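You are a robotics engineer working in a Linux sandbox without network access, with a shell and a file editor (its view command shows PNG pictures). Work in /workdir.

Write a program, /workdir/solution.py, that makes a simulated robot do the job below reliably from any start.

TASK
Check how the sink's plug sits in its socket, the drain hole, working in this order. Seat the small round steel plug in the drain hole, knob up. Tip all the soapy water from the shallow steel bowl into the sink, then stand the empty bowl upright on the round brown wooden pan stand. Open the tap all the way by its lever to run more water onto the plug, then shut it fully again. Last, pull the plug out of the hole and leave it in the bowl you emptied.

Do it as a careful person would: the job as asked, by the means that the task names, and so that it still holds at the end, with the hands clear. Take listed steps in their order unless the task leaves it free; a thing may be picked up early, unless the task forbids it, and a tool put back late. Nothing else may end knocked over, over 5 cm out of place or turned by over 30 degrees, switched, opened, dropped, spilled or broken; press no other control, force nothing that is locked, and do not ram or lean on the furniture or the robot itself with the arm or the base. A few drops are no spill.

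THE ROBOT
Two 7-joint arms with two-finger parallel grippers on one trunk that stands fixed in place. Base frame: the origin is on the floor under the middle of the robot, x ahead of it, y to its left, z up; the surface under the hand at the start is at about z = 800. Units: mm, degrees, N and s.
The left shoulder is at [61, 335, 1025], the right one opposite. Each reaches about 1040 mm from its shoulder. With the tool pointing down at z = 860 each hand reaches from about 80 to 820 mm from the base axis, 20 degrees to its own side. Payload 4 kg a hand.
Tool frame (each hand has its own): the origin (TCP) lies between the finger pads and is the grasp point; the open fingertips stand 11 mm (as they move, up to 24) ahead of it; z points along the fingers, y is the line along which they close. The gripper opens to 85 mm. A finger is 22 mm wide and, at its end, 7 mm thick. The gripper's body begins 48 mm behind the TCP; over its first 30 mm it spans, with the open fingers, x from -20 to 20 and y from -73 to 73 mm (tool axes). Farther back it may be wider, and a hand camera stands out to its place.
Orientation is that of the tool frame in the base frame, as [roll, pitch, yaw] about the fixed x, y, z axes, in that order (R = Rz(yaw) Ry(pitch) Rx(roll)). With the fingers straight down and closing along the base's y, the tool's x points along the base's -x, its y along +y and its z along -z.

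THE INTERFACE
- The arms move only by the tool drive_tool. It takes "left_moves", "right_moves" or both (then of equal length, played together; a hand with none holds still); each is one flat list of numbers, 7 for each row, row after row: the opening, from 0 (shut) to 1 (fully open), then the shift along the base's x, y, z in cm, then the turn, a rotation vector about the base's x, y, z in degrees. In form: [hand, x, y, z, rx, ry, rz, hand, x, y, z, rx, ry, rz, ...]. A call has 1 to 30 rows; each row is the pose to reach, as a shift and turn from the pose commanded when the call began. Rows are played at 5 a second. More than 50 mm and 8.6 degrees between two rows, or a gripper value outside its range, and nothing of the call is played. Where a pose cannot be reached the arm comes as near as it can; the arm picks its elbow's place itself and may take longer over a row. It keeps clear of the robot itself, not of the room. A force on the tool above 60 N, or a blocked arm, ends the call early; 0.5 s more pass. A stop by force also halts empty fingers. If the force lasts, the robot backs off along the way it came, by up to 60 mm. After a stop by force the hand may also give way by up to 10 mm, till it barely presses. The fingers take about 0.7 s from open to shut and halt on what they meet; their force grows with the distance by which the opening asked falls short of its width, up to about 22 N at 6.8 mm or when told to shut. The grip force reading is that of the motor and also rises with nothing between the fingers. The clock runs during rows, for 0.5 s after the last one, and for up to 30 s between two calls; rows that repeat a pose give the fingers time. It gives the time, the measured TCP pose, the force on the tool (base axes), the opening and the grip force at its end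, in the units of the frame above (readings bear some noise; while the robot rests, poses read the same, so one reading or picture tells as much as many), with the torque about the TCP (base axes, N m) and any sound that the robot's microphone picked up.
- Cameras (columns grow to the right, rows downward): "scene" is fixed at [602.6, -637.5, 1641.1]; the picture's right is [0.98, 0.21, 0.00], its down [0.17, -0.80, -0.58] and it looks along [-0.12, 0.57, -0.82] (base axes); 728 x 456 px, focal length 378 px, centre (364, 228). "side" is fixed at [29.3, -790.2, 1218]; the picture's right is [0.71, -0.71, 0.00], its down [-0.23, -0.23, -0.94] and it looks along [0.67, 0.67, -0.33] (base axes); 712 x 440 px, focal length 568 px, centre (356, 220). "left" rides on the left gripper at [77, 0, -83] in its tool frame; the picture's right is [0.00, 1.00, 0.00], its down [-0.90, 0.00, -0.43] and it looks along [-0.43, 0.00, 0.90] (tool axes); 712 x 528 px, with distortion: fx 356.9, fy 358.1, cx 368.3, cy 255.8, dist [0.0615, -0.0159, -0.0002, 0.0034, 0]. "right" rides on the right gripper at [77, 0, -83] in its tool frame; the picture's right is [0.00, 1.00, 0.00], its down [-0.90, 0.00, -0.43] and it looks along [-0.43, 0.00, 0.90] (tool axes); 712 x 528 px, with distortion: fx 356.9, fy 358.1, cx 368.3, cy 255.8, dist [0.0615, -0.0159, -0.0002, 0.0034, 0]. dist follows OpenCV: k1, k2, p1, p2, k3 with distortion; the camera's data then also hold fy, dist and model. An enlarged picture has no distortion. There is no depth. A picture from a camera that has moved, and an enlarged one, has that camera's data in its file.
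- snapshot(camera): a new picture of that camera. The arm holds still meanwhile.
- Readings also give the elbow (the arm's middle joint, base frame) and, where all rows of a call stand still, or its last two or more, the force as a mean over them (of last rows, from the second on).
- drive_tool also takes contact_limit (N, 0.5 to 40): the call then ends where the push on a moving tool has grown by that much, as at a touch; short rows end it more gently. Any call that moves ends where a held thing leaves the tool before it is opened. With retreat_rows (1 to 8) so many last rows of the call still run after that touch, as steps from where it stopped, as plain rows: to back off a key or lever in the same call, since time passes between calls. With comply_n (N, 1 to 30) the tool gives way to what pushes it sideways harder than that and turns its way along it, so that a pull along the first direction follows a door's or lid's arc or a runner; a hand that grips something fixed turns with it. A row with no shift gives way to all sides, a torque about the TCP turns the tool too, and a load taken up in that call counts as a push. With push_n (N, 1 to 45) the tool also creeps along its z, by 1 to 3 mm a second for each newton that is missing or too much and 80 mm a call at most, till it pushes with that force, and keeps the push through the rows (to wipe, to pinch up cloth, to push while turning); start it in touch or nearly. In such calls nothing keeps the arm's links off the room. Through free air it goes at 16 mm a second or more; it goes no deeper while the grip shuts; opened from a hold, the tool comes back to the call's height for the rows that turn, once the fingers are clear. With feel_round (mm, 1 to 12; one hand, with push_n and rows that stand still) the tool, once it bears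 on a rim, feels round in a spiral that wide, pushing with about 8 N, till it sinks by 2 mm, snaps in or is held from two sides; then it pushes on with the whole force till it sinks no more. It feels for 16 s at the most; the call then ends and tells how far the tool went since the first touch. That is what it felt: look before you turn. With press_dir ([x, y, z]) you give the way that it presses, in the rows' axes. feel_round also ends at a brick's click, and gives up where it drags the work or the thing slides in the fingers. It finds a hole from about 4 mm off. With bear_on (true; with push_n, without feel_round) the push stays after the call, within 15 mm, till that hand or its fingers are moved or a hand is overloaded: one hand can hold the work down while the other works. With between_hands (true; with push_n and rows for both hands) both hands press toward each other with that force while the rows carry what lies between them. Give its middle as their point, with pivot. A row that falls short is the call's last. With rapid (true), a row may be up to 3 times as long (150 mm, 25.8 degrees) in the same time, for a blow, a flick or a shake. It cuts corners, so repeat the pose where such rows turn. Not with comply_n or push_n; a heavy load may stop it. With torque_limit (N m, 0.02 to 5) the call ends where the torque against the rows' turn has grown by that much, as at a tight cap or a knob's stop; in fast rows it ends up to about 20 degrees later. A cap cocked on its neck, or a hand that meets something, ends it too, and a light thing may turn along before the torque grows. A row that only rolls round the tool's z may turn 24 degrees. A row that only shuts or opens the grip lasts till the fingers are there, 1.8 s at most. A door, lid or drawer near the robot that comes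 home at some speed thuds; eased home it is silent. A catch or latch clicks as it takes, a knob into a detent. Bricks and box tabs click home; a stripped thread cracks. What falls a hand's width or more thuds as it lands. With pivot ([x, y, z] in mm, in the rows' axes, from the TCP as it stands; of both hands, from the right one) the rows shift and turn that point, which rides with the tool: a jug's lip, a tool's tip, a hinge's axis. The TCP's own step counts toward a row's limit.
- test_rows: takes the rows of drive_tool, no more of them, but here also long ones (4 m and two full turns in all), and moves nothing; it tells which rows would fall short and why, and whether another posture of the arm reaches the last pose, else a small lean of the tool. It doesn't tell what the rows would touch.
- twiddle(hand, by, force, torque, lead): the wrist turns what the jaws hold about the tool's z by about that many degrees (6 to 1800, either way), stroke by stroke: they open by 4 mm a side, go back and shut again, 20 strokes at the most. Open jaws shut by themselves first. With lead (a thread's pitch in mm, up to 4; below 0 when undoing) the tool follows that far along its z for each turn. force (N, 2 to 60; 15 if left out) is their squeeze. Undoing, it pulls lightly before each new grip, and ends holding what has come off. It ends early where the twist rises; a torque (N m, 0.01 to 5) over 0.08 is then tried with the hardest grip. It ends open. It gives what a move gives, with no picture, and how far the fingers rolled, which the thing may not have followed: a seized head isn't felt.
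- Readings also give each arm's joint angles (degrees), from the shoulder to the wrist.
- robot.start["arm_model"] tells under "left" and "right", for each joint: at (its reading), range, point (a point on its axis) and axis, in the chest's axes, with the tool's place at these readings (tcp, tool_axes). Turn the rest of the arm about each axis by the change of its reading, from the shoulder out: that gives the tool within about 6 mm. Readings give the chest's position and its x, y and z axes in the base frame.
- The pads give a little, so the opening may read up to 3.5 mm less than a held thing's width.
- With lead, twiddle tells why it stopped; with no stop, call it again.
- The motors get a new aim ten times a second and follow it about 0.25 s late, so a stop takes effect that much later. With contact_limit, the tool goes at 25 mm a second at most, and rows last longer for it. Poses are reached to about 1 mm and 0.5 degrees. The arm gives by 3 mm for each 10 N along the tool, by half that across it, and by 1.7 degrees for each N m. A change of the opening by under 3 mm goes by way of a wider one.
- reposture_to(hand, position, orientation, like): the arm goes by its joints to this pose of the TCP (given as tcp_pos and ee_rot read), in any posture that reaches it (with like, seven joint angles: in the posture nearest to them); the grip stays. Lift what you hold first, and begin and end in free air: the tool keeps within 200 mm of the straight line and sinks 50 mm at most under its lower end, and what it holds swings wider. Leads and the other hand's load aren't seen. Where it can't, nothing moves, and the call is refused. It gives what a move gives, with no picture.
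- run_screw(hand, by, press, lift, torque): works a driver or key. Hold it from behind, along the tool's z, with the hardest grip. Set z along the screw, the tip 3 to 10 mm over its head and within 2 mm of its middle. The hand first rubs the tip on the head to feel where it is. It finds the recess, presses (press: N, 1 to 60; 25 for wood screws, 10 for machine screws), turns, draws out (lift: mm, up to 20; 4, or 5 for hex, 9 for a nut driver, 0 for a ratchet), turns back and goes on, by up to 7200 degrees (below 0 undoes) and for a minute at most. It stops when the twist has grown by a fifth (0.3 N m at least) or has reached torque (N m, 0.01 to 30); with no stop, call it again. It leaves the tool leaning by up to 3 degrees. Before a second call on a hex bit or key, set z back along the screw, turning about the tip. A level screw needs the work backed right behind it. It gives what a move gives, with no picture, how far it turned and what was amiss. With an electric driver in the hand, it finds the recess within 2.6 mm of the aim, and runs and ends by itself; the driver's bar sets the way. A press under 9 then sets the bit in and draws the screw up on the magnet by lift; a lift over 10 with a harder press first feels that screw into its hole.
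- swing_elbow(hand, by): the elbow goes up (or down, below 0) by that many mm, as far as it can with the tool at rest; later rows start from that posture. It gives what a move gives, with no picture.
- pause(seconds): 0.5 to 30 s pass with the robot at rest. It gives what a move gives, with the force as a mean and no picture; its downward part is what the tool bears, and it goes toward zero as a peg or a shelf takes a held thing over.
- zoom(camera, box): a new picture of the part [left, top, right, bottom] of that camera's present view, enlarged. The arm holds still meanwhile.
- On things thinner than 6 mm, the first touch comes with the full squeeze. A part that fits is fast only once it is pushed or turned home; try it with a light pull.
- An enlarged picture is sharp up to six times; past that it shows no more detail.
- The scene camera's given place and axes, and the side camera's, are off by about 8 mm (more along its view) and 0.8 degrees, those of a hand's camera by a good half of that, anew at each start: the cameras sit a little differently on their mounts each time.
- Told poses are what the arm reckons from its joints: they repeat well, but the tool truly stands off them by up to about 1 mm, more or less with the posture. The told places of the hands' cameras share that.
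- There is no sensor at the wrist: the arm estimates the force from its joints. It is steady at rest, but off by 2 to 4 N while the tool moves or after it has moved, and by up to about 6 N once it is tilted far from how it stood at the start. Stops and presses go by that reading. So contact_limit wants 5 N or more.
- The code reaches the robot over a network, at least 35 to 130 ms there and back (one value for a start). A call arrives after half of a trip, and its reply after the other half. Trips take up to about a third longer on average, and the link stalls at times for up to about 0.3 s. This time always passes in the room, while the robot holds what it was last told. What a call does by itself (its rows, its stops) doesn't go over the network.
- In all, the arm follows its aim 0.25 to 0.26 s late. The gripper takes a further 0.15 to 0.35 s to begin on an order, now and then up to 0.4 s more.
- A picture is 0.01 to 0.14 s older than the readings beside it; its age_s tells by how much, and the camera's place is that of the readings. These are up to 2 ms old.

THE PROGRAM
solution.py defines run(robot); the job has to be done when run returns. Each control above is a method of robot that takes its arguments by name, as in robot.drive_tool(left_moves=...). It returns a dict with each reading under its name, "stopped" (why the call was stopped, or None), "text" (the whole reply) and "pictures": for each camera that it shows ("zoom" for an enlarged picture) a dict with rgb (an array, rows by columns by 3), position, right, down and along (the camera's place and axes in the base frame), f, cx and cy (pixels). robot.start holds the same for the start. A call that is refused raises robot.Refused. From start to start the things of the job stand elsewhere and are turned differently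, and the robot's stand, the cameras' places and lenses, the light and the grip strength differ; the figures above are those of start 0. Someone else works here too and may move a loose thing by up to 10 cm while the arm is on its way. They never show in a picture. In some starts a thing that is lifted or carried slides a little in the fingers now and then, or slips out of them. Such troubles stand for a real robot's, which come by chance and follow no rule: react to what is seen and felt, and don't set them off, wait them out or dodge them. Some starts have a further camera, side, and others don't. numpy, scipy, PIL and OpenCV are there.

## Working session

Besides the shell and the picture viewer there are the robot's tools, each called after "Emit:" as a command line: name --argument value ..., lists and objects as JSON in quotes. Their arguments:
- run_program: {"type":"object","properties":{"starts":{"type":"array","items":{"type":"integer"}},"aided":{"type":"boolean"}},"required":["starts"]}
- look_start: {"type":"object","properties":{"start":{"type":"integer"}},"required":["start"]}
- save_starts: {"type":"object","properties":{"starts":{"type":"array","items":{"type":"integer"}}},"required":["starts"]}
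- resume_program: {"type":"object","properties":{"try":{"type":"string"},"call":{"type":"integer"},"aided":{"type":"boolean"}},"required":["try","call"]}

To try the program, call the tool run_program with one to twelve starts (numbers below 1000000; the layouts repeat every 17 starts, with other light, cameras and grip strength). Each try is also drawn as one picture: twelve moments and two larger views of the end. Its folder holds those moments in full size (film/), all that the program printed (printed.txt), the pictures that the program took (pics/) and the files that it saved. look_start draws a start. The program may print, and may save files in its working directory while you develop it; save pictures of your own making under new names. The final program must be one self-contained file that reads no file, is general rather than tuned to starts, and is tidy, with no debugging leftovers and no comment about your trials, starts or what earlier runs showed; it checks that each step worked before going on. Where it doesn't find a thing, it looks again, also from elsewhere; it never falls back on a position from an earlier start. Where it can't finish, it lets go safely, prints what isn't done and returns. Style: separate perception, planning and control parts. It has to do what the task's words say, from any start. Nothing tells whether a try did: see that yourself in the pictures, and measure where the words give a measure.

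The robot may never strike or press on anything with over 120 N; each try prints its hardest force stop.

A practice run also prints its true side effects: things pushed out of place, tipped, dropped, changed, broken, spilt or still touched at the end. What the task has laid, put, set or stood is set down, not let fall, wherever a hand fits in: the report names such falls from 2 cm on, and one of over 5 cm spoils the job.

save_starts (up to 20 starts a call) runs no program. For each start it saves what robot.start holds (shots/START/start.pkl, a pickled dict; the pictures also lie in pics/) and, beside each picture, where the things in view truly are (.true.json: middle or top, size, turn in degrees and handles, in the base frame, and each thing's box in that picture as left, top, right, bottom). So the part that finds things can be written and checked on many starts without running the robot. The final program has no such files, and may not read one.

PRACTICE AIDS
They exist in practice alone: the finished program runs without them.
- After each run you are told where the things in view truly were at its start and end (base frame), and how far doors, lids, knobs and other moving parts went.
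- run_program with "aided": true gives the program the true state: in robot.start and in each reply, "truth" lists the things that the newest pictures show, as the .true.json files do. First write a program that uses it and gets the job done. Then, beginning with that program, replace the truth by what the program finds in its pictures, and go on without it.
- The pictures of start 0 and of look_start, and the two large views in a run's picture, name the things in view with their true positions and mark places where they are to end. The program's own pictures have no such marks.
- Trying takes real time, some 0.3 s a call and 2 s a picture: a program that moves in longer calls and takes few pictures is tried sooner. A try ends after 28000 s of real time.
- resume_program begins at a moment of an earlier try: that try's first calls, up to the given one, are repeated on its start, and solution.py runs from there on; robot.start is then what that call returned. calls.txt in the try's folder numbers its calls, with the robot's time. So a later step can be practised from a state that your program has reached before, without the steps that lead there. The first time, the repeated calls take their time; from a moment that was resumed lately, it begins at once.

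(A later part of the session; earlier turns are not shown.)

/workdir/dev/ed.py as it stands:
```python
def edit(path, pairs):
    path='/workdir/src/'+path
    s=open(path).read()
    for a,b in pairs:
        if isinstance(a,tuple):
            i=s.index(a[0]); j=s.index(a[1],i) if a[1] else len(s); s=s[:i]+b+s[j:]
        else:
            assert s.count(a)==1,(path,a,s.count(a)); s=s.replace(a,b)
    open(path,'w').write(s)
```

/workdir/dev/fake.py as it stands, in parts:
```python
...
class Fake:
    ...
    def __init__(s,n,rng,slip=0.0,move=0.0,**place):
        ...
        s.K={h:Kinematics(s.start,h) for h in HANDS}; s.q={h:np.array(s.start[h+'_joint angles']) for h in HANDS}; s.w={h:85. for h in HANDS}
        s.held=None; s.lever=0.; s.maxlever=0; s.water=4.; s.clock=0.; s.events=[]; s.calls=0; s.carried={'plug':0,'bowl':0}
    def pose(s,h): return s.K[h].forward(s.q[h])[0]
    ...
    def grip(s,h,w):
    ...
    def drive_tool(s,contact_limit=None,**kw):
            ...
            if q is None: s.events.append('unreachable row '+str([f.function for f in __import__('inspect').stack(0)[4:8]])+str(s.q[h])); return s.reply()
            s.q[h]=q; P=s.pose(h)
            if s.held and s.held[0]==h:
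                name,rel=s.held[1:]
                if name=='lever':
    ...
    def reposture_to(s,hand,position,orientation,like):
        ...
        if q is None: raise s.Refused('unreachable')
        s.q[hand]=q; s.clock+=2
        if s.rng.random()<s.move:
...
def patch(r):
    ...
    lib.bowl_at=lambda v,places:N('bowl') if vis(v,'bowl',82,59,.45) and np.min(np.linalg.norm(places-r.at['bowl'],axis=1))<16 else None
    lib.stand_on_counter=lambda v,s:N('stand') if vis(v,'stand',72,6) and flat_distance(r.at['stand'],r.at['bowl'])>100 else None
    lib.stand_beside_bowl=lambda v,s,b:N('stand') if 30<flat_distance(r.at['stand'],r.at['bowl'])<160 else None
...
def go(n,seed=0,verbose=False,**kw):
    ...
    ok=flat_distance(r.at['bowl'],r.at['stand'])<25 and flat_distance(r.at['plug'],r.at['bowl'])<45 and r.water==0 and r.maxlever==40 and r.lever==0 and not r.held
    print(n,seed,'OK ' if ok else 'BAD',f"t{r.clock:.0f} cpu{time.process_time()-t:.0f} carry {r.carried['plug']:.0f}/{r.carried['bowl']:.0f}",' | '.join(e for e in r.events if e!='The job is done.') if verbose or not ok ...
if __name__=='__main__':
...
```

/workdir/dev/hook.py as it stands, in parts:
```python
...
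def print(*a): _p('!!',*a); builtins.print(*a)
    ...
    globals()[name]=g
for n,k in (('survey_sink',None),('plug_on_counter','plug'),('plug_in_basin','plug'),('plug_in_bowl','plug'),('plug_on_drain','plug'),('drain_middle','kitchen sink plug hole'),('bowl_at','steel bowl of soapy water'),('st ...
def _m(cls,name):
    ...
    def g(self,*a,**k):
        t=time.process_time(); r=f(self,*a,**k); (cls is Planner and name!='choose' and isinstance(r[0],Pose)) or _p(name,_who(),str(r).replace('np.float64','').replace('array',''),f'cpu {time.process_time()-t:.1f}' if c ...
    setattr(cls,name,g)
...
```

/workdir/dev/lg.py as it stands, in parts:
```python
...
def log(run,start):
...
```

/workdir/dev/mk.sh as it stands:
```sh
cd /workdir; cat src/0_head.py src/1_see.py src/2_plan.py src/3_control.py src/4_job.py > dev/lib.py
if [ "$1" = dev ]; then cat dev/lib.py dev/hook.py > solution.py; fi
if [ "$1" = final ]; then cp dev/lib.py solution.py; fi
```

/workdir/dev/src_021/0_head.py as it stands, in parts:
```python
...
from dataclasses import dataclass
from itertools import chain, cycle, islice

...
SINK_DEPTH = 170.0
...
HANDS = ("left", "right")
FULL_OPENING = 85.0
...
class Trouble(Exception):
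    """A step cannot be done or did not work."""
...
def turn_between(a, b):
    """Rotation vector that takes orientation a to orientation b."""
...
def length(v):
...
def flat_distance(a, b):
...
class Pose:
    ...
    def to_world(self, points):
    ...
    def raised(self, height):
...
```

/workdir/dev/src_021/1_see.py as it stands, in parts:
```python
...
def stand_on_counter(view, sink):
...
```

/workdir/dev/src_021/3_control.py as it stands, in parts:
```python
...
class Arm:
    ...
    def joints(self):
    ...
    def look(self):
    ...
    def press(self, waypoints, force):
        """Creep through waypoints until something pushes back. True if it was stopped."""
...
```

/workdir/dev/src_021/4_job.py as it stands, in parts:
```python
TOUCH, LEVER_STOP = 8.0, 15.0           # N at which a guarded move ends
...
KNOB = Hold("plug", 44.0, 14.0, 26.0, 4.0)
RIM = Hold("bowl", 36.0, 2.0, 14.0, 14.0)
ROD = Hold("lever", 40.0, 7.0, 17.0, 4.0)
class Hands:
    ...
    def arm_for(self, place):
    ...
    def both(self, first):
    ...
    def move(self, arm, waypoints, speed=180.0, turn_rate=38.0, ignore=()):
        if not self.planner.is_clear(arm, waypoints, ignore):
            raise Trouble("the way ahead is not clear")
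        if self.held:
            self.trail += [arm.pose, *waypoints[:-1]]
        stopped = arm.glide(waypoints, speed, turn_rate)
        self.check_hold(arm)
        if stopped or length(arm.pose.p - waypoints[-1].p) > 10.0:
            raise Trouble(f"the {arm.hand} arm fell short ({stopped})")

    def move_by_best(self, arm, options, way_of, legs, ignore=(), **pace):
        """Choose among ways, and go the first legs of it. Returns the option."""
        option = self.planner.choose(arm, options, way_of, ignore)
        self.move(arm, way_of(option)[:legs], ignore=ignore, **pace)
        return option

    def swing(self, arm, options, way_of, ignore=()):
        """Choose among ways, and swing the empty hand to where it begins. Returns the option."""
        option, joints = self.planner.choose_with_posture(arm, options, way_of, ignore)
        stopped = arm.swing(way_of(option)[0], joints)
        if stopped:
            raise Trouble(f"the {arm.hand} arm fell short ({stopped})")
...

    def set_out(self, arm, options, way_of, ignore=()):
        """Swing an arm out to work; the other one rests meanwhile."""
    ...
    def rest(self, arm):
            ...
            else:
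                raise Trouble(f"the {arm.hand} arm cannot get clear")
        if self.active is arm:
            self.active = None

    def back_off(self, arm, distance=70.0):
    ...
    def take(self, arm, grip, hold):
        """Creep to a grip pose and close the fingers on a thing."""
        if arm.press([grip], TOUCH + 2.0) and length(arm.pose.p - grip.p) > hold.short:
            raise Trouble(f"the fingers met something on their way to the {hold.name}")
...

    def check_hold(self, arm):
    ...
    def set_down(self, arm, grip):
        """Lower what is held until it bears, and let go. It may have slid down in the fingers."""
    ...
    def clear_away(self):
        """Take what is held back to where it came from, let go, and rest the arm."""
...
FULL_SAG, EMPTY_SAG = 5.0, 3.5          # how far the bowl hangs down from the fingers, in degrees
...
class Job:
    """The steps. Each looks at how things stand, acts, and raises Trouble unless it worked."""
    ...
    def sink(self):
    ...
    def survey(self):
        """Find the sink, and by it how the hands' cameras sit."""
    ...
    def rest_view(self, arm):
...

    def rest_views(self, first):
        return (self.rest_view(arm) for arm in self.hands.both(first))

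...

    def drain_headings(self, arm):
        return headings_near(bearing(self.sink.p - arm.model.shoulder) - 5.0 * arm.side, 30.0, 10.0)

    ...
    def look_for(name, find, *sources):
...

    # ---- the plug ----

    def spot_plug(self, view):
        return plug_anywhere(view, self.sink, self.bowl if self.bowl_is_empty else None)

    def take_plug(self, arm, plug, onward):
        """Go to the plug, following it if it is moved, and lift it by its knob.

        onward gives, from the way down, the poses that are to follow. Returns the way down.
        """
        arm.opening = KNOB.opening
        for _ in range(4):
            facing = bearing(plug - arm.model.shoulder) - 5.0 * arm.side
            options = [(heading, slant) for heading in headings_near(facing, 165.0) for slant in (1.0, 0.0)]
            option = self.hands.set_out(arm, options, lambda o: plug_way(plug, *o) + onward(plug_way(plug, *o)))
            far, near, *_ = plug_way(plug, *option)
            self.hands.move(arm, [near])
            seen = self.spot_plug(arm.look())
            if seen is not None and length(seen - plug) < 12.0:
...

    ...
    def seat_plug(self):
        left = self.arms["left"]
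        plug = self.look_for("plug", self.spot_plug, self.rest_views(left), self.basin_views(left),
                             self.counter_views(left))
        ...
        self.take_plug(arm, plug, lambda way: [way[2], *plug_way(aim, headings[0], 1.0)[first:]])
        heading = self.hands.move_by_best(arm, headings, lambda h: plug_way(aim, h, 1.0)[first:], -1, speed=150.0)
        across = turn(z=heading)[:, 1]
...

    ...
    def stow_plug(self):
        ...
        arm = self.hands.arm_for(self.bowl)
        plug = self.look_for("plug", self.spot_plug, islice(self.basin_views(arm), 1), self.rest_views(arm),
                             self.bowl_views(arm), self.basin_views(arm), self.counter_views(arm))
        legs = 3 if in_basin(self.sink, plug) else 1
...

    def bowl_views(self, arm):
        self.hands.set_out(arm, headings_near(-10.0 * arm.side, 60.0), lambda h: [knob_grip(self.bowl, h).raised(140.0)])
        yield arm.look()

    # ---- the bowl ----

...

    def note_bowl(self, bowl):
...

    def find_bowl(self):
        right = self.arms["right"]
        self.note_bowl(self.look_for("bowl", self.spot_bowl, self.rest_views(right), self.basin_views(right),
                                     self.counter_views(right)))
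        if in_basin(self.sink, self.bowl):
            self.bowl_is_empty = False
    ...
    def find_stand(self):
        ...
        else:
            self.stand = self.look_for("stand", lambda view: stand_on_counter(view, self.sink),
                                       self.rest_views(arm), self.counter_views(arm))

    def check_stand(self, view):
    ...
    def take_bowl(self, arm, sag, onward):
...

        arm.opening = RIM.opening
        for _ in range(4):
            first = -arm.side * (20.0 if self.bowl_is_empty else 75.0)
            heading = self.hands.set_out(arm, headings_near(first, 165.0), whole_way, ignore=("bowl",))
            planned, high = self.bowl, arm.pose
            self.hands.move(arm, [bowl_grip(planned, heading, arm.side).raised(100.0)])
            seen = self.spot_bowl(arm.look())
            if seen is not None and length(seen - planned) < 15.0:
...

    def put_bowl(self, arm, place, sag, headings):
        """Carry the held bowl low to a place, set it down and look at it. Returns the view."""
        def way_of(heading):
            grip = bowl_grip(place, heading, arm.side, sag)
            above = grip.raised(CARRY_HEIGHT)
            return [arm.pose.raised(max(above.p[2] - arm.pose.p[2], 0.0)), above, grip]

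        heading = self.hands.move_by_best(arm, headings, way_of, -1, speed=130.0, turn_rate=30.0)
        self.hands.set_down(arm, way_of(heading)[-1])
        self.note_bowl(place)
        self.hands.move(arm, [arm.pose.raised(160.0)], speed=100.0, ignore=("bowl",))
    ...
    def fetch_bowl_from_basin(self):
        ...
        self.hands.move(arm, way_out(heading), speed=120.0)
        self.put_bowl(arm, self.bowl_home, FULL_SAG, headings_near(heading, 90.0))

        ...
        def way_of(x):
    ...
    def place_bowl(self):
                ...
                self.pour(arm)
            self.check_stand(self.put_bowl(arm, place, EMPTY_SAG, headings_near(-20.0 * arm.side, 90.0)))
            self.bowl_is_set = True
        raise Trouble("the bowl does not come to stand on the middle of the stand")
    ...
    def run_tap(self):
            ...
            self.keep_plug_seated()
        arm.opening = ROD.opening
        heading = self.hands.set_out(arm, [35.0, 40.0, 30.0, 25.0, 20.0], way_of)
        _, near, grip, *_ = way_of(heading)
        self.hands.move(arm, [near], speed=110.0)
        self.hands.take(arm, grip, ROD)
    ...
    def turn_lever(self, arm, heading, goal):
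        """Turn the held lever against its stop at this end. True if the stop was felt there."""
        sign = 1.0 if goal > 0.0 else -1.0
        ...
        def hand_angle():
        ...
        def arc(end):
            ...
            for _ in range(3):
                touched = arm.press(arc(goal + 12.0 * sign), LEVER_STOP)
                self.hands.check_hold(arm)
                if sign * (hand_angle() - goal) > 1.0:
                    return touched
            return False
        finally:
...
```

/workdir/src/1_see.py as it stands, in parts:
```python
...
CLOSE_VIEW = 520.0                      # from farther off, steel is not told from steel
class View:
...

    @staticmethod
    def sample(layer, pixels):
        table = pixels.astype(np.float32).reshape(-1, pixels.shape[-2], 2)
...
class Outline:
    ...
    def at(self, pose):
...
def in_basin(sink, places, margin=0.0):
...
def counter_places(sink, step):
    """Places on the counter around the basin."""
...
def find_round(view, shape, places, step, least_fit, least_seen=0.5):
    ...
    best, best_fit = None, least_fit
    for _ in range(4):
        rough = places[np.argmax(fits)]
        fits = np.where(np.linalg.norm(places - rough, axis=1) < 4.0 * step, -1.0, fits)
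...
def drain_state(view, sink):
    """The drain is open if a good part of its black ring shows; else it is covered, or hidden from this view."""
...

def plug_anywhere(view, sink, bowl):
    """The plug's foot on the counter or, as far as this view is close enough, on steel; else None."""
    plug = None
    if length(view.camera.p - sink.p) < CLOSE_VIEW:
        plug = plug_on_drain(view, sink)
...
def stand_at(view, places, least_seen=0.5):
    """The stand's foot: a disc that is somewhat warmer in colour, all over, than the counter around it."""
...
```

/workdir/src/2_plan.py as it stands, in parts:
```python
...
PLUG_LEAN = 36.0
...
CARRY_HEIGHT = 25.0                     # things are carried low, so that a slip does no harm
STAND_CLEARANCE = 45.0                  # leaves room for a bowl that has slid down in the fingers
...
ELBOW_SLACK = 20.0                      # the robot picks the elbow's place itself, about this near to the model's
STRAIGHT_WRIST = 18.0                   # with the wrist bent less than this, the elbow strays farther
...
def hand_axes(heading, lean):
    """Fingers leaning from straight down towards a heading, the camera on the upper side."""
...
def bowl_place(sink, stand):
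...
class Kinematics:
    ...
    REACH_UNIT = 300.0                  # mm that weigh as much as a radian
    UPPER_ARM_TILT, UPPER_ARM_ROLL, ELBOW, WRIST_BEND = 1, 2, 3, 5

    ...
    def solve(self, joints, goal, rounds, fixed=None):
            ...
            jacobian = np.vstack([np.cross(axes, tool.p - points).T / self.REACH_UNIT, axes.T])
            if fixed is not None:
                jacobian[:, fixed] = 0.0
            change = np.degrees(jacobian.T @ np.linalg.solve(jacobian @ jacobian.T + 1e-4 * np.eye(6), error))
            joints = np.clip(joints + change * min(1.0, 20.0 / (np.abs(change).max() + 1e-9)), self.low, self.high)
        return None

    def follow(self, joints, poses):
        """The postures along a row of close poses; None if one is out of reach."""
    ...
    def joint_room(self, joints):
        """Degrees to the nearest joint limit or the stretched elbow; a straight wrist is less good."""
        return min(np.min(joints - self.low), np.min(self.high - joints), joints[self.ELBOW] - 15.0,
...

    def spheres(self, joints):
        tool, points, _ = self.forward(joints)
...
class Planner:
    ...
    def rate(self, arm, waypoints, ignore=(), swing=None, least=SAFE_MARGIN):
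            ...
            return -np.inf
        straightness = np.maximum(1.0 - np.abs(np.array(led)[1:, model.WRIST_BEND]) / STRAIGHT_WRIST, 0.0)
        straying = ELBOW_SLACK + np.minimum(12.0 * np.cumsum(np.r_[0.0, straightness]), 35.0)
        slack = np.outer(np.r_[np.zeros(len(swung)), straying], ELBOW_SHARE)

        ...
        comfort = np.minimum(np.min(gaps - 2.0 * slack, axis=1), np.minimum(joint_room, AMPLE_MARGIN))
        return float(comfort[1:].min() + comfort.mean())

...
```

```bash
cd /workdir/dev; python - <<'E'
from ed import edit
edit('2_plan.py',[
(('        """Degrees to the nearest joint limit','    def spheres'),'''        """Degrees to the nearest joint limit or the stretched elbow."""
        return min(np.min(joints - self.low), np.min(self.high - joints), joints[self.ELBOW] - 15.0)

'''),
("""        straightness = np.maximum(1.0 - np.abs(np.array(led)[1:, model.WRIST_BEND]) / STRAIGHT_WRIST, 0.0)
        straying = ELBOW_SLACK + np.minimum(12.0 * np.cumsum(np.r_[0.0, straightness]), 35.0)
""","""        straightness = np.maximum(1.0 - np.abs(np.array(led)[1:, model.WRIST_BEND]) / STRAIGHT_WRIST, 0.0)
        straying = ELBOW_SLACK + np.minimum(12.0 * np.cumsum(np.r_[0.0, straightness]), 35.0)
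"""),
("return float(comfort[1:].min() + comfort.mean())","return float(comfort[1:].min() + comfort.mean() - 15.0 * straightness.max(initial=0.0))"),
])
edit('4_job.py',[
("""        if not self.planner.is_clear(arm, waypoints, ignore):
            raise Trouble("the way ahead is not clear")
""","""        if not self.planner.is_clear(arm, waypoints, ignore):
            self.planner.note_dead_end()
            raise Trouble("the way ahead is not clear")
"""),
("""        if stopped or length(arm.pose.p - waypoints[-1].p) > 10.0:
""","""        if stopped or length(arm.pose.p - waypoints[-1].p) > 10.0:
            self.planner.note_dead_end()
"""),
("""        option = self.planner.choose(arm, options, way_of, ignore)
""","""        try:
            option = self.planner.choose(arm, options, way_of, ignore)
        except Trouble:
            self.planner.note_dead_end()
            raise
"""),
("""        option, joints = self.planner.choose_with_posture(arm, options, way_of, ignore)
        stopped = arm.swing(way_of(option)[0], joints)
""","""        option, start, joints = self.planner.choose_with_posture(arm, options, way_of, ignore)
        stopped = arm.swing(start, joints)
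"""),
("""                raise Trouble(f"the {arm.hand} arm cannot get clear")
""","""                raise Trouble(f"the {arm.hand} arm cannot get clear")
        if arm.width < FULL_OPENING - 5.0:
            arm.grip(FULL_OPENING)
"""),
("""        if arm.press([grip], TOUCH + 2.0)""","""        if not self.planner.is_clear(arm, [grip], ignore=(hold.name,)):
            self.planner.note_dead_end()
            raise Trouble(f"the way to the {hold.name} is not clear")
        if arm.press([grip], TOUCH + 2.0)"""),
])
E
python - <<'E'
s=open('fake.py').read()
s=s.replace("s.q[hand]=q; s.clock+=2","""if abs(q[1])<2.5:
            d=s.rng.uniform(-35,35); q=s.K[hand].solve(q+[d,0,d,0,0,0,0],s.K[hand].forward(q)[0],10)
        s.q[hand]=q; s.clock+=2""")
s=s.replace("s.q[h]=q; P=s.pose(h)\n","""s.q[h]=q; P=s.pose(h)
            e=s.K[h].forward(q)[1][3]; st=s.stat[h]; st[0]=min(st[0],abs(q[5])); st[1]=min(st[1],487-72-e[1]); st[2]=min(st[2],s.K[h].joint_room(q))
""")
s=s.replace("s.calls=0;","s.calls=0; s.stat={h:np.full(3,999.) for h in HANDS};")
s=s.replace("""{r.carried['bowl']:.0f}",""","""{r.carried['bowl']:.0f} q6/wall/lim {r.stat['left']} {r.stat['right'][[0,2]]}",""")
s=s.replace("lib.stand_on_counter=","lib.stand_at=")
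open('fake.py','w').write(s)
s=open('hook.py').read()
s=s.replace("('stand_on_counter',","('stand_at',").replace("str(r).replace(","str((r[0],r[2]) if name=='choose_with_posture' else r).replace(")
open('hook.py','w').write(s)
E
```

```text
(no output)
```

```bash
cd /workdir/dev; python - <<'E'
from ed import edit
edit('4_job.py',[
(("    def rest_views(self, first):","    def drain_headings"),'''    def rest_views(self, arm):
        yield self.rest_view(arm)

    def views_over(self, arm, places, height=400.0):
        """Views from above these places, as far as the arm gets there."""
        for place in places:
            try:
                self.hands.set_out(arm, headings_near(0.0, 90.0, 30.0), lambda h: [camera_over(place, height, h)])
            except Trouble:
                continue
            yield arm.look()

    def counter_views(self, arm):
        spots = [(-230.0, 330.0, SINK_DEPTH), (60.0, 340.0, SINK_DEPTH), (-80.0, 440.0, SINK_DEPTH)]
        return self.views_over(arm, self.sink.to_world(np.array(spots) * [1, arm.side, 1]))

    def basin_views(self, arm):
        spots = [(-150.0, 130.0, 0.0), (0.0, 160.0, 0.0), (-110.0, 20.0, 0.0)]
        return self.views_over(arm, self.sink.to_world(np.array(spots) * [1, arm.side, 1]))

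    def drain_views(self, arm):
        self.hands.set_out(arm, self.drain_headings(arm), lambda heading: plug_way(self.sink.p, heading, 1.0))
        yield arm.look()

    def bowl_views(self, arm):
        return self.views_over(arm, [] if self.bowl is None else [self.bowl], 290.0)

'''),
(("    @staticmethod\n    def look_for","    # ---- the plug"),'''    def look_for(self, name, find, first_arm, *sources):
        """Go through these kinds of views, with one hand and then with the other, until a thing is found."""
        for arm in self.hands.both(first_arm):
            for view in chain.from_iterable(source(arm) for source in sources):
                place = find(view)
                if place is not None:
                    return place
        raise Trouble(f"the {name} is nowhere to be seen")

'''),
(("    def spot_plug","    def take_plug"),'''    def spot_plug(self, view):
        plug = plug_anywhere(view, self.sink, self.bowl if self.bowl_is_empty else None)
        if plug is None and self.tap_was_open and is_close(view, self.sink.p) and drain_state(view, self.sink) == "covered":
            return self.sink.p          # soapy water hides the plug, and stands only while the plug is in
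        return plug

'''),
("""        arm.opening = KNOB.opening
        for _ in range(4):
""","""        for _ in range(4):
"""),
("""            far, near, *_ = plug_way(plug, *option)
""","""            far, near, *_ = plug_way(plug, *option)
            arm.opening = KNOB.opening
"""),
(("""        left = self.arms["left"]
        plug = self.look_for("plug",""","        heading = self.hands.move_by_best(arm, headings, lambda h: plug_way(aim"),
'''        plug = self.look_for("plug", self.spot_plug, self.arms["left"],
                             self.rest_views, self.drain_views, self.counter_views, self.basin_views)
        arm, aim = self.hands.arm_for(plug), self.sink.p
        headings, first = self.drain_headings(arm), 2 if in_basin(self.sink, plug) else 0

        def onward(way):
            least_turn = min(headings, key=lambda h: length(turn_between(way[2].R, hand_axes(h, PLUG_LEAN))))
            return [way[2], *plug_way(aim, least_turn, 1.0)[first:]]

        self.take_plug(arm, plug, onward)
'''),
("""self.spot_plug, islice(self.basin_views(arm), 1), self.rest_views(arm),
                             self.bowl_views(arm), self.basin_views(arm), self.counter_views(arm))""",
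"""self.spot_plug, arm,
                             self.drain_views, self.rest_views, self.bowl_views, self.basin_views, self.counter_views)"""),
(("    def bowl_views(self, arm):\n        self.hands.set_out(arm, headings_near(-10.0","    # ---- the bowl"),""),
(("""        right = self.arms["right"]
        self.note_bowl(""","        if in_basin(self.sink, self.bowl):"),'''        self.note_bowl(self.look_for("bowl", self.spot_bowl, self.arms["right"],
                                     self.rest_views, self.bowl_views, self.counter_views, self.basin_views))
'''),
("""lambda view: stand_on_counter(view, self.sink),
                                       self.rest_views(arm), self.counter_views(arm))""",
"""lambda view: stand_at(view, counter_places(self.sink, 5.0)), arm,
                                       self.rest_views, self.counter_views)"""),
("""        arm.opening = RIM.opening
        for _ in range(4):
""","""        for _ in range(4):
"""),
("""            planned, high = self.bowl, arm.pose
""","""            planned, high = self.bowl, arm.pose
            arm.opening = RIM.opening
"""),
("    def put_bowl(self, arm, place, sag, headings):","    def put_bowl(self, arm, place, sag, height, headings):"),
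("above = grip.raised(CARRY_HEIGHT)\n            return [arm","above = grip.raised(height)\n            return [arm"),
("""        self.hands.set_down(arm, way_of(heading)[-1])
""","""        self.hands.set_down(arm, way_of(heading)[-1])
"""),
("self.bowl_home, FULL_SAG, headings_near","self.bowl_home, FULL_SAG, CARRY_HEIGHT, headings_near"),
("""            self.check_stand(self.put_bowl(arm, place, EMPTY_SAG, headings_near(-20.0 * arm.side, 90.0)))
""","""            self.check_stand(self.put_bowl(arm, place, EMPTY_SAG, STAND_CLEARANCE, headings_near(-20.0 * arm.side, 90.0)))
"""),
("""        arm.opening = ROD.opening
        heading = self.hands.set_out(arm, [35.0, 40.0, 30.0, 25.0, 20.0], way_of)
""","""        heading = self.hands.set_out(arm, [35.0, 40.0, 30.0, 25.0, 20.0], way_of)
        arm.opening = ROD.opening
"""),
('''True if the stop was felt there."""''','''True if it got there.

        The stop is felt or, with a weak grip, shows by the hand getting well ahead of the rod.
        """'''),
("""                touched = arm.press(arc(goal + 12.0 * sign), LEVER_STOP)
                self.hands.check_hold(arm)
                if sign * (hand_angle() - goal) > 1.0:
                    return touched
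""","""                touched = arm.press(arc(goal + 12.0 * sign), LEVER_STOP)
                self.hands.check_hold(arm)
                if sign * (hand_angle() - goal) > (1.0 if touched else 10.0):
                    return True
"""),
])
edit('1_see.py',[
("""def plug_anywhere(view, sink, bowl):""","""def is_close(view, place):
    return length(view.camera.p - place) < CLOSE_VIEW


def plug_anywhere(view, sink, bowl):"""),
("    if length(view.camera.p - sink.p) < CLOSE_VIEW:","    if is_close(view, sink.p):"),
])
edit('0_head.py',[("chain, cycle, islice","chain, cycle")])
E
sh mk.sh dev; time OMP_NUM_THREADS=1 python fake.py 'range(17)' 'dict(verbose=True)'
```

```text
1 0 OK  t244 cpu14 carry 20/26 q6/wall/lim [17. 77. 10.] [0. 8.] 
0 0 OK  t223 cpu14 carry 18/23 q6/wall/lim [26. 74. 26.] [ 1. 12.] 
2 0 OK  t231 cpu15 carry 20/23 q6/wall/lim [21. 81. 15.] [ 1. 18.] 
3 0 OK  t219 cpu16 carry 20/24 q6/wall/lim [19. 67. 11.] [ 3. 13.] 
5 0 OK  t234 cpu14 carry 18/25 q6/wall/lim [19. 72. 19.] [ 0. 10.] 
4 0 OK  t230 cpu18 carry 21/23 q6/wall/lim [19. 86. 21.] [ 3. 14.] 
6 0 OK  t222 cpu15 carry 19/24 q6/wall/lim [16. 69.  8.] [ 1. 10.] 
7 0 OK  t226 cpu15 carry 19/23 q6/wall/lim [19. 71. 14.] [1. 1.] 
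8 0 OK  t222 cpu14 carry 20/25 q6/wall/lim [20. 79. 12.] [ 1. 11.] 
9 0 OK  t234 cpu15 carry 20/26 q6/wall/lim [23. 73.  8.] [ 1. 13.] 
10 0 OK  t227 cpu14 carry 19/24 q6/wall/lim [17. 58. 26.] [ 1. 10.] 
11 0 OK  t237 cpu14 carry 20/25 q6/wall/lim [18. 77. 17.] [ 0. 16.] 
12 0 OK  t227 cpu14 carry 18/24 q6/wall/lim [17. 74.  9.] [1. 5.] 
13 0 OK  t265 cpu17 carry 20/24 q6/wall/lim [17. 81. 28.] [1. 5.] 'tip the ..on the pan stand': the way ahead is not clear
14 0 OK  t220 cpu14 carry 19/24 q6/wall/lim [19. 86. 12.] [3. 9.] 
15 0 OK  t222 cpu14 carry 19/25 q6/wall/lim [18. 78. 20.] [1. 5.] 
16 0 OK  t231 cpu13 carry 19/24 q6/wall/lim [17. 65.  6.] [1. 1.] 
17 of 17
real	2m10.218s
user	4m10.920s
sys	0m0.475s
```

```bash
cd /workdir/dev; python - <<'E'
s=open('fake.py').read()
s=s.replace("st[2]=min(st[2],s.K[h].joint_room(q))","st[2]=min(st[2],s.K[h].joint_room(q))\n            if st[2]==s.K[h].joint_room(q)<8: s.worst=(h,[f.function for f in __import__('inspect').stack(0)[3:7]],q,P.p)")
s=s.replace("s.calls=0;","s.calls=0; s.worst='';")
s=s.replace("if verbose or not ok else","+(str(r.worst) if verbose>1 else '') if verbose or not ok else")
open('fake.py','w').write(s)
E
OMP_NUM_THREADS=1 python fake.py '[7,12,13,15,16,(16,1),(7,1),(13,1)]' 'dict(verbose=2)' | sed 's/array//g'
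```

```text
7 0 OK  t226 cpu14 carry 19/23 q6/wall/lim [19. 71. 14.] [1. 1.] ('right', ['glide', 'move', 'take_bowl', 'pour'], ([-13.,  25.,  22., 136., -70.,  45., 174.]), ([ 405., -337.,  853.]))
12 0 OK  t227 cpu14 carry 18/24 q6/wall/lim [17. 74.  9.] [1. 5.] ('right', ['glide', 'move', 'take_bowl', 'pour'], ([-42.,  26.,  -5., 131., -45.,  43., 170.]), ([ 364., -364.,  853.]))
15 0 OK  t222 cpu15 carry 19/25 q6/wall/lim [18. 78. 20.] [1. 5.] ('right', ['glide', 'move', 'take_bowl', 'pour'], ([-41.,  26.,  -5., 132., -47.,  42., 170.]), ([ 361., -356.,  853.]))
13 0 OK  t265 cpu17 carry 20/24 q6/wall/lim [17. 81. 28.] [1. 5.] 'tip the ..on the pan stand': the way ahead is not clear('right', ['grip', 'release', 'clear_away', 'run'], ([-12.,  29.,  26., 134., -66.,  48., 170.]), ([ 392., -344.,  837.]))
16 0 OK  t231 cpu14 carry 19/24 q6/wall/lim [17. 65.  6.] [1. 1.] ('right', ['glide', 'move', 'take_bowl', 'pour'], ([-52.,  23.,  -6., 139., -54.,  38., 174.]), ([ 336., -386.,  853.]))
16 1 OK  t230 cpu14 carry 19/24 q6/wall/lim [17. 65.  6.] [1. 1.] ('right', ['glide', 'move', 'take_bowl', 'pour'], ([-52.,  23.,  -6., 139., -54.,  38., 174.]), ([ 337., -387.,  853.]))
7 1 OK  t227 cpu14 carry 19/23 q6/wall/lim [19. 72. 14.] [ 1. 10.] 
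13 1 OK  t232 cpu14 carry 20/23 q6/wall/lim [17. 81. 28.] [ 1. 10.] 
8 of 8
```

```bash
cd /workdir/dev; python - <<'E'
from ed import edit
edit('2_plan.py',[
(("""            if fixed is not None:
                jacobian[:, fixed]""","            joints = np.clip(joints + change"),'''            ease = np.where(np.arange(len(joints)) == fixed, 0.0, 1.0)
            change = self._least_motion(jacobian, ease, error)
            tight = np.where(change > 0.0, self.high - joints, joints - self.low) < self.LIMIT_ZONE
            if tight.any():
                change = self._least_motion(jacobian, np.where(tight, 0.03, 1.0) * ease, error)
'''),
("""    def follow(self, joints, poses):""","""    @staticmethod
    def _least_motion(jacobian, ease, error):
        eased = jacobian * ease
        return np.degrees(eased.T @ np.linalg.solve(eased @ jacobian.T + 1e-4 * np.eye(6), error))

    def follow(self, joints, poses):"""),
("""    UPPER_ARM_TILT,""","""    LIMIT_ZONE = 16.0                   # this near to a joint's limit, the robot moves the others instead
    UPPER_ARM_TILT,"""),
])
E
sh mk.sh dev; cat > t.py <<'E'
from t_dr import *
L=log(21,35); K=Kinematics(L[0][2],'right')
for q0,q1 in (([-70.3,30.2,-29.1,132.9,-12.5,42.,160.5],[-80.,30.5,-38.6,132.7,-9.4,43.7,158.]),([-66.8,31.7,-25.8,128.2,-13.,45.,160.6],[-76.7,31.5,-35.3,128.8,-10.9,45.8,159.6])):
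    q0=np.array(q0); q1=np.array(q1); print(K.follow(q0,subdivide(K.forward(q0)[0],[K.forward(q1)[0]],15,3.5))[-1],q1)
E
python t.py; OMP_NUM_THREADS=1 python fake.py '[7,12,13,15,16,(16,1),(7,1),(13,1),1,5,9,11]' 'dict(verbose=2)' | sed 's/array//g'
```

```text
[-77.6  29.5 -35.2 132.8 -11.7  44.1 160.9] [-80.   30.5 -38.6 132.7  -9.4  43.7 158. ]
[-75.4  30.9 -33.4 128.9 -12.1  46.  161.1] [-76.7  31.5 -35.3 128.8 -10.9  45.8 159.6]
7 0 OK  t226 cpu16 carry 19/23 q6/wall/lim [20. 69. 14.] [ 1. 10.] 
12 0 OK  t228 cpu16 carry 18/25 q6/wall/lim [19. 58.  9.] [ 1. 14.] 
13 0 OK  t232 cpu15 carry 20/23 q6/wall/lim [17. 81. 28.] [1. 9.] 
15 0 OK  t222 cpu16 carry 19/25 q6/wall/lim [18. 78. 20.] [ 1. 14.] 
16 0 OK  t230 cpu15 carry 19/25 q6/wall/lim [20. 65.  6.] [ 1. 14.] ('left', ['grip', 'take', 'lift_plug', 'take_plug'], ([  36.,   29.,    9.,  139.,   72.,   33., -156.]), ([389., 352., 838.]))
16 1 OK  t230 cpu15 carry 19/25 q6/wall/lim [20. 65.  6.] [ 1. 14.] ('left', ['grip', 'take', 'lift_plug', 'take_plug'], ([  36.,   28.,    9.,  139.,   72.,   34., -156.]), ([388., 352., 838.]))
7 1 OK  t227 cpu14 carry 19/23 q6/wall/lim [20. 70. 14.] [ 1. 10.] 
13 1 OK  t232 cpu14 carry 20/23 q6/wall/lim [17. 81. 28.] [ 1. 10.] 
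5 0 OK  t234 cpu13 carry 18/25 q6/wall/lim [19. 72. 19.] [ 0. 12.] 
1 0 OK  t244 cpu14 carry 20/26 q6/wall/lim [18. 77. 10.] [0. 9.] 
9 0 OK  t234 cpu14 carry 20/26 q6/wall/lim [17. 73.  8.] [ 1. 12.] 
11 0 OK  t237 cpu14 carry 20/25 q6/wall/lim [18. 77. 17.] [ 0. 10.] 
12 of 12
```

```bash
cd /workdir/dev; cat > cover.py <<'E'
"""cover.py KIND N: one step from random places, on the stand-in robot."""
from fake import *
from multiprocessing import Pool
kind=sys.argv[1]
def one(k):
    rng=np.random.default_rng(k); n=k%17; r=Fake(n,rng); patch(r); lib.print=lambda *a:None
    R={'plug':34,'bowl':82,'stand':72,'bottle':40}
    def free(name,p): return all(flat_distance(p,v)>R[name]+R[j]+5 for j,v in r.at.items() if j!=name)
    name='bowl' if kind in('bowl','fetch') else 'stand' if kind=='stand' else 'plug'; home=r.at['bowl'].copy()
    while True:
        if kind in('counter','bowl','stand'):
            a=rng.uniform(0,6.3); p=r.at[name]+rng.uniform(50,100)*np.array([np.cos(a),np.sin(a),0]); l=p-r.drain
            if -335+R[name]<l[0]<273-R[name] and 250+R[name]<abs(l[1])<487-R[name] and free(name,p): break
        elif kind in('basinL','basinR','fetch'):
            m=R[name]+6; p=r.drain+[rng.uniform(-219+m,151-m),rng.uniform(-229+m,229-m),0]
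            if kind=='fetch' and p[1]>0: continue
            if kind=='basinL' and p[1]<-120 or kind=='basinR' and p[1]>120: continue
            break
        elif kind in('nearL','nearR'):
            a=rng.uniform(0,6.3); p=r.drain+rng.uniform(50,100)*np.array([np.cos(a),np.sin(a),0]); break
        elif kind=='right':
            t=rng.uniform(0,1); p=(r.drain+[-70,-260,170])*(1-t)+t*r.at['stand']+np.r_[rng.normal(size=2)*40,0]; p[2]=800
            if not in_basin(r.sink,p,-15) and flat_distance(p,r.at['stand'])>108: break
        elif kind=='inbowl':
            a=rng.uniform(0,6.3); p=r.at['stand']+np.r_[rng.uniform(0,36)*np.array([np.cos(a),np.sin(a)]),17]; break
    job=Job(r); job.survey()
    step=job.seat_plug
    if kind in('basinR','nearR','right','inbowl'):
        job.stand=r.at['stand'].copy(); r.at['bowl']=bowl_place(r.sink,job.stand); job.bowl_is_empty=job.bowl_is_set=job.tap_was_open=True; step=job.stow_plug
    if kind in('bowl','stand','fetch'):
        r.at['plug']=r.drain.copy(); step=job.place_bowl
        if kind=='fetch': job.bowl_home=home
    r.at[name]=p.copy(); ev=[]
    for _ in range(3):
        try: step(); break
        except Trouble as t:
            ev.append(str(t)[-22:])
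            try: job.hands.clear_away()
            except Trouble as t: ev.append('CLEAR '+str(t)[-22:])
    else: ev.append('FAILED')
    ev+=r.events
    if ev: print(kind,k,'drain',r.drain[0],p-r.drain,ev,flush=True)
    return 'FAILED' not in ev
with Pool(2) as P: res=P.map(one,eval(sys.argv[2]),1)
print('==',kind,sum(res),'of',len(res),flush=True)
E
(for k in counter nearL nearR bowl stand basinL basinR right inbowl fetch; do OMP_NUM_THREADS=1 python cover.py $k 'range(40)'; done) > cover.txt 2>&1 &
sleep 2; echo started
```

```text
started
```

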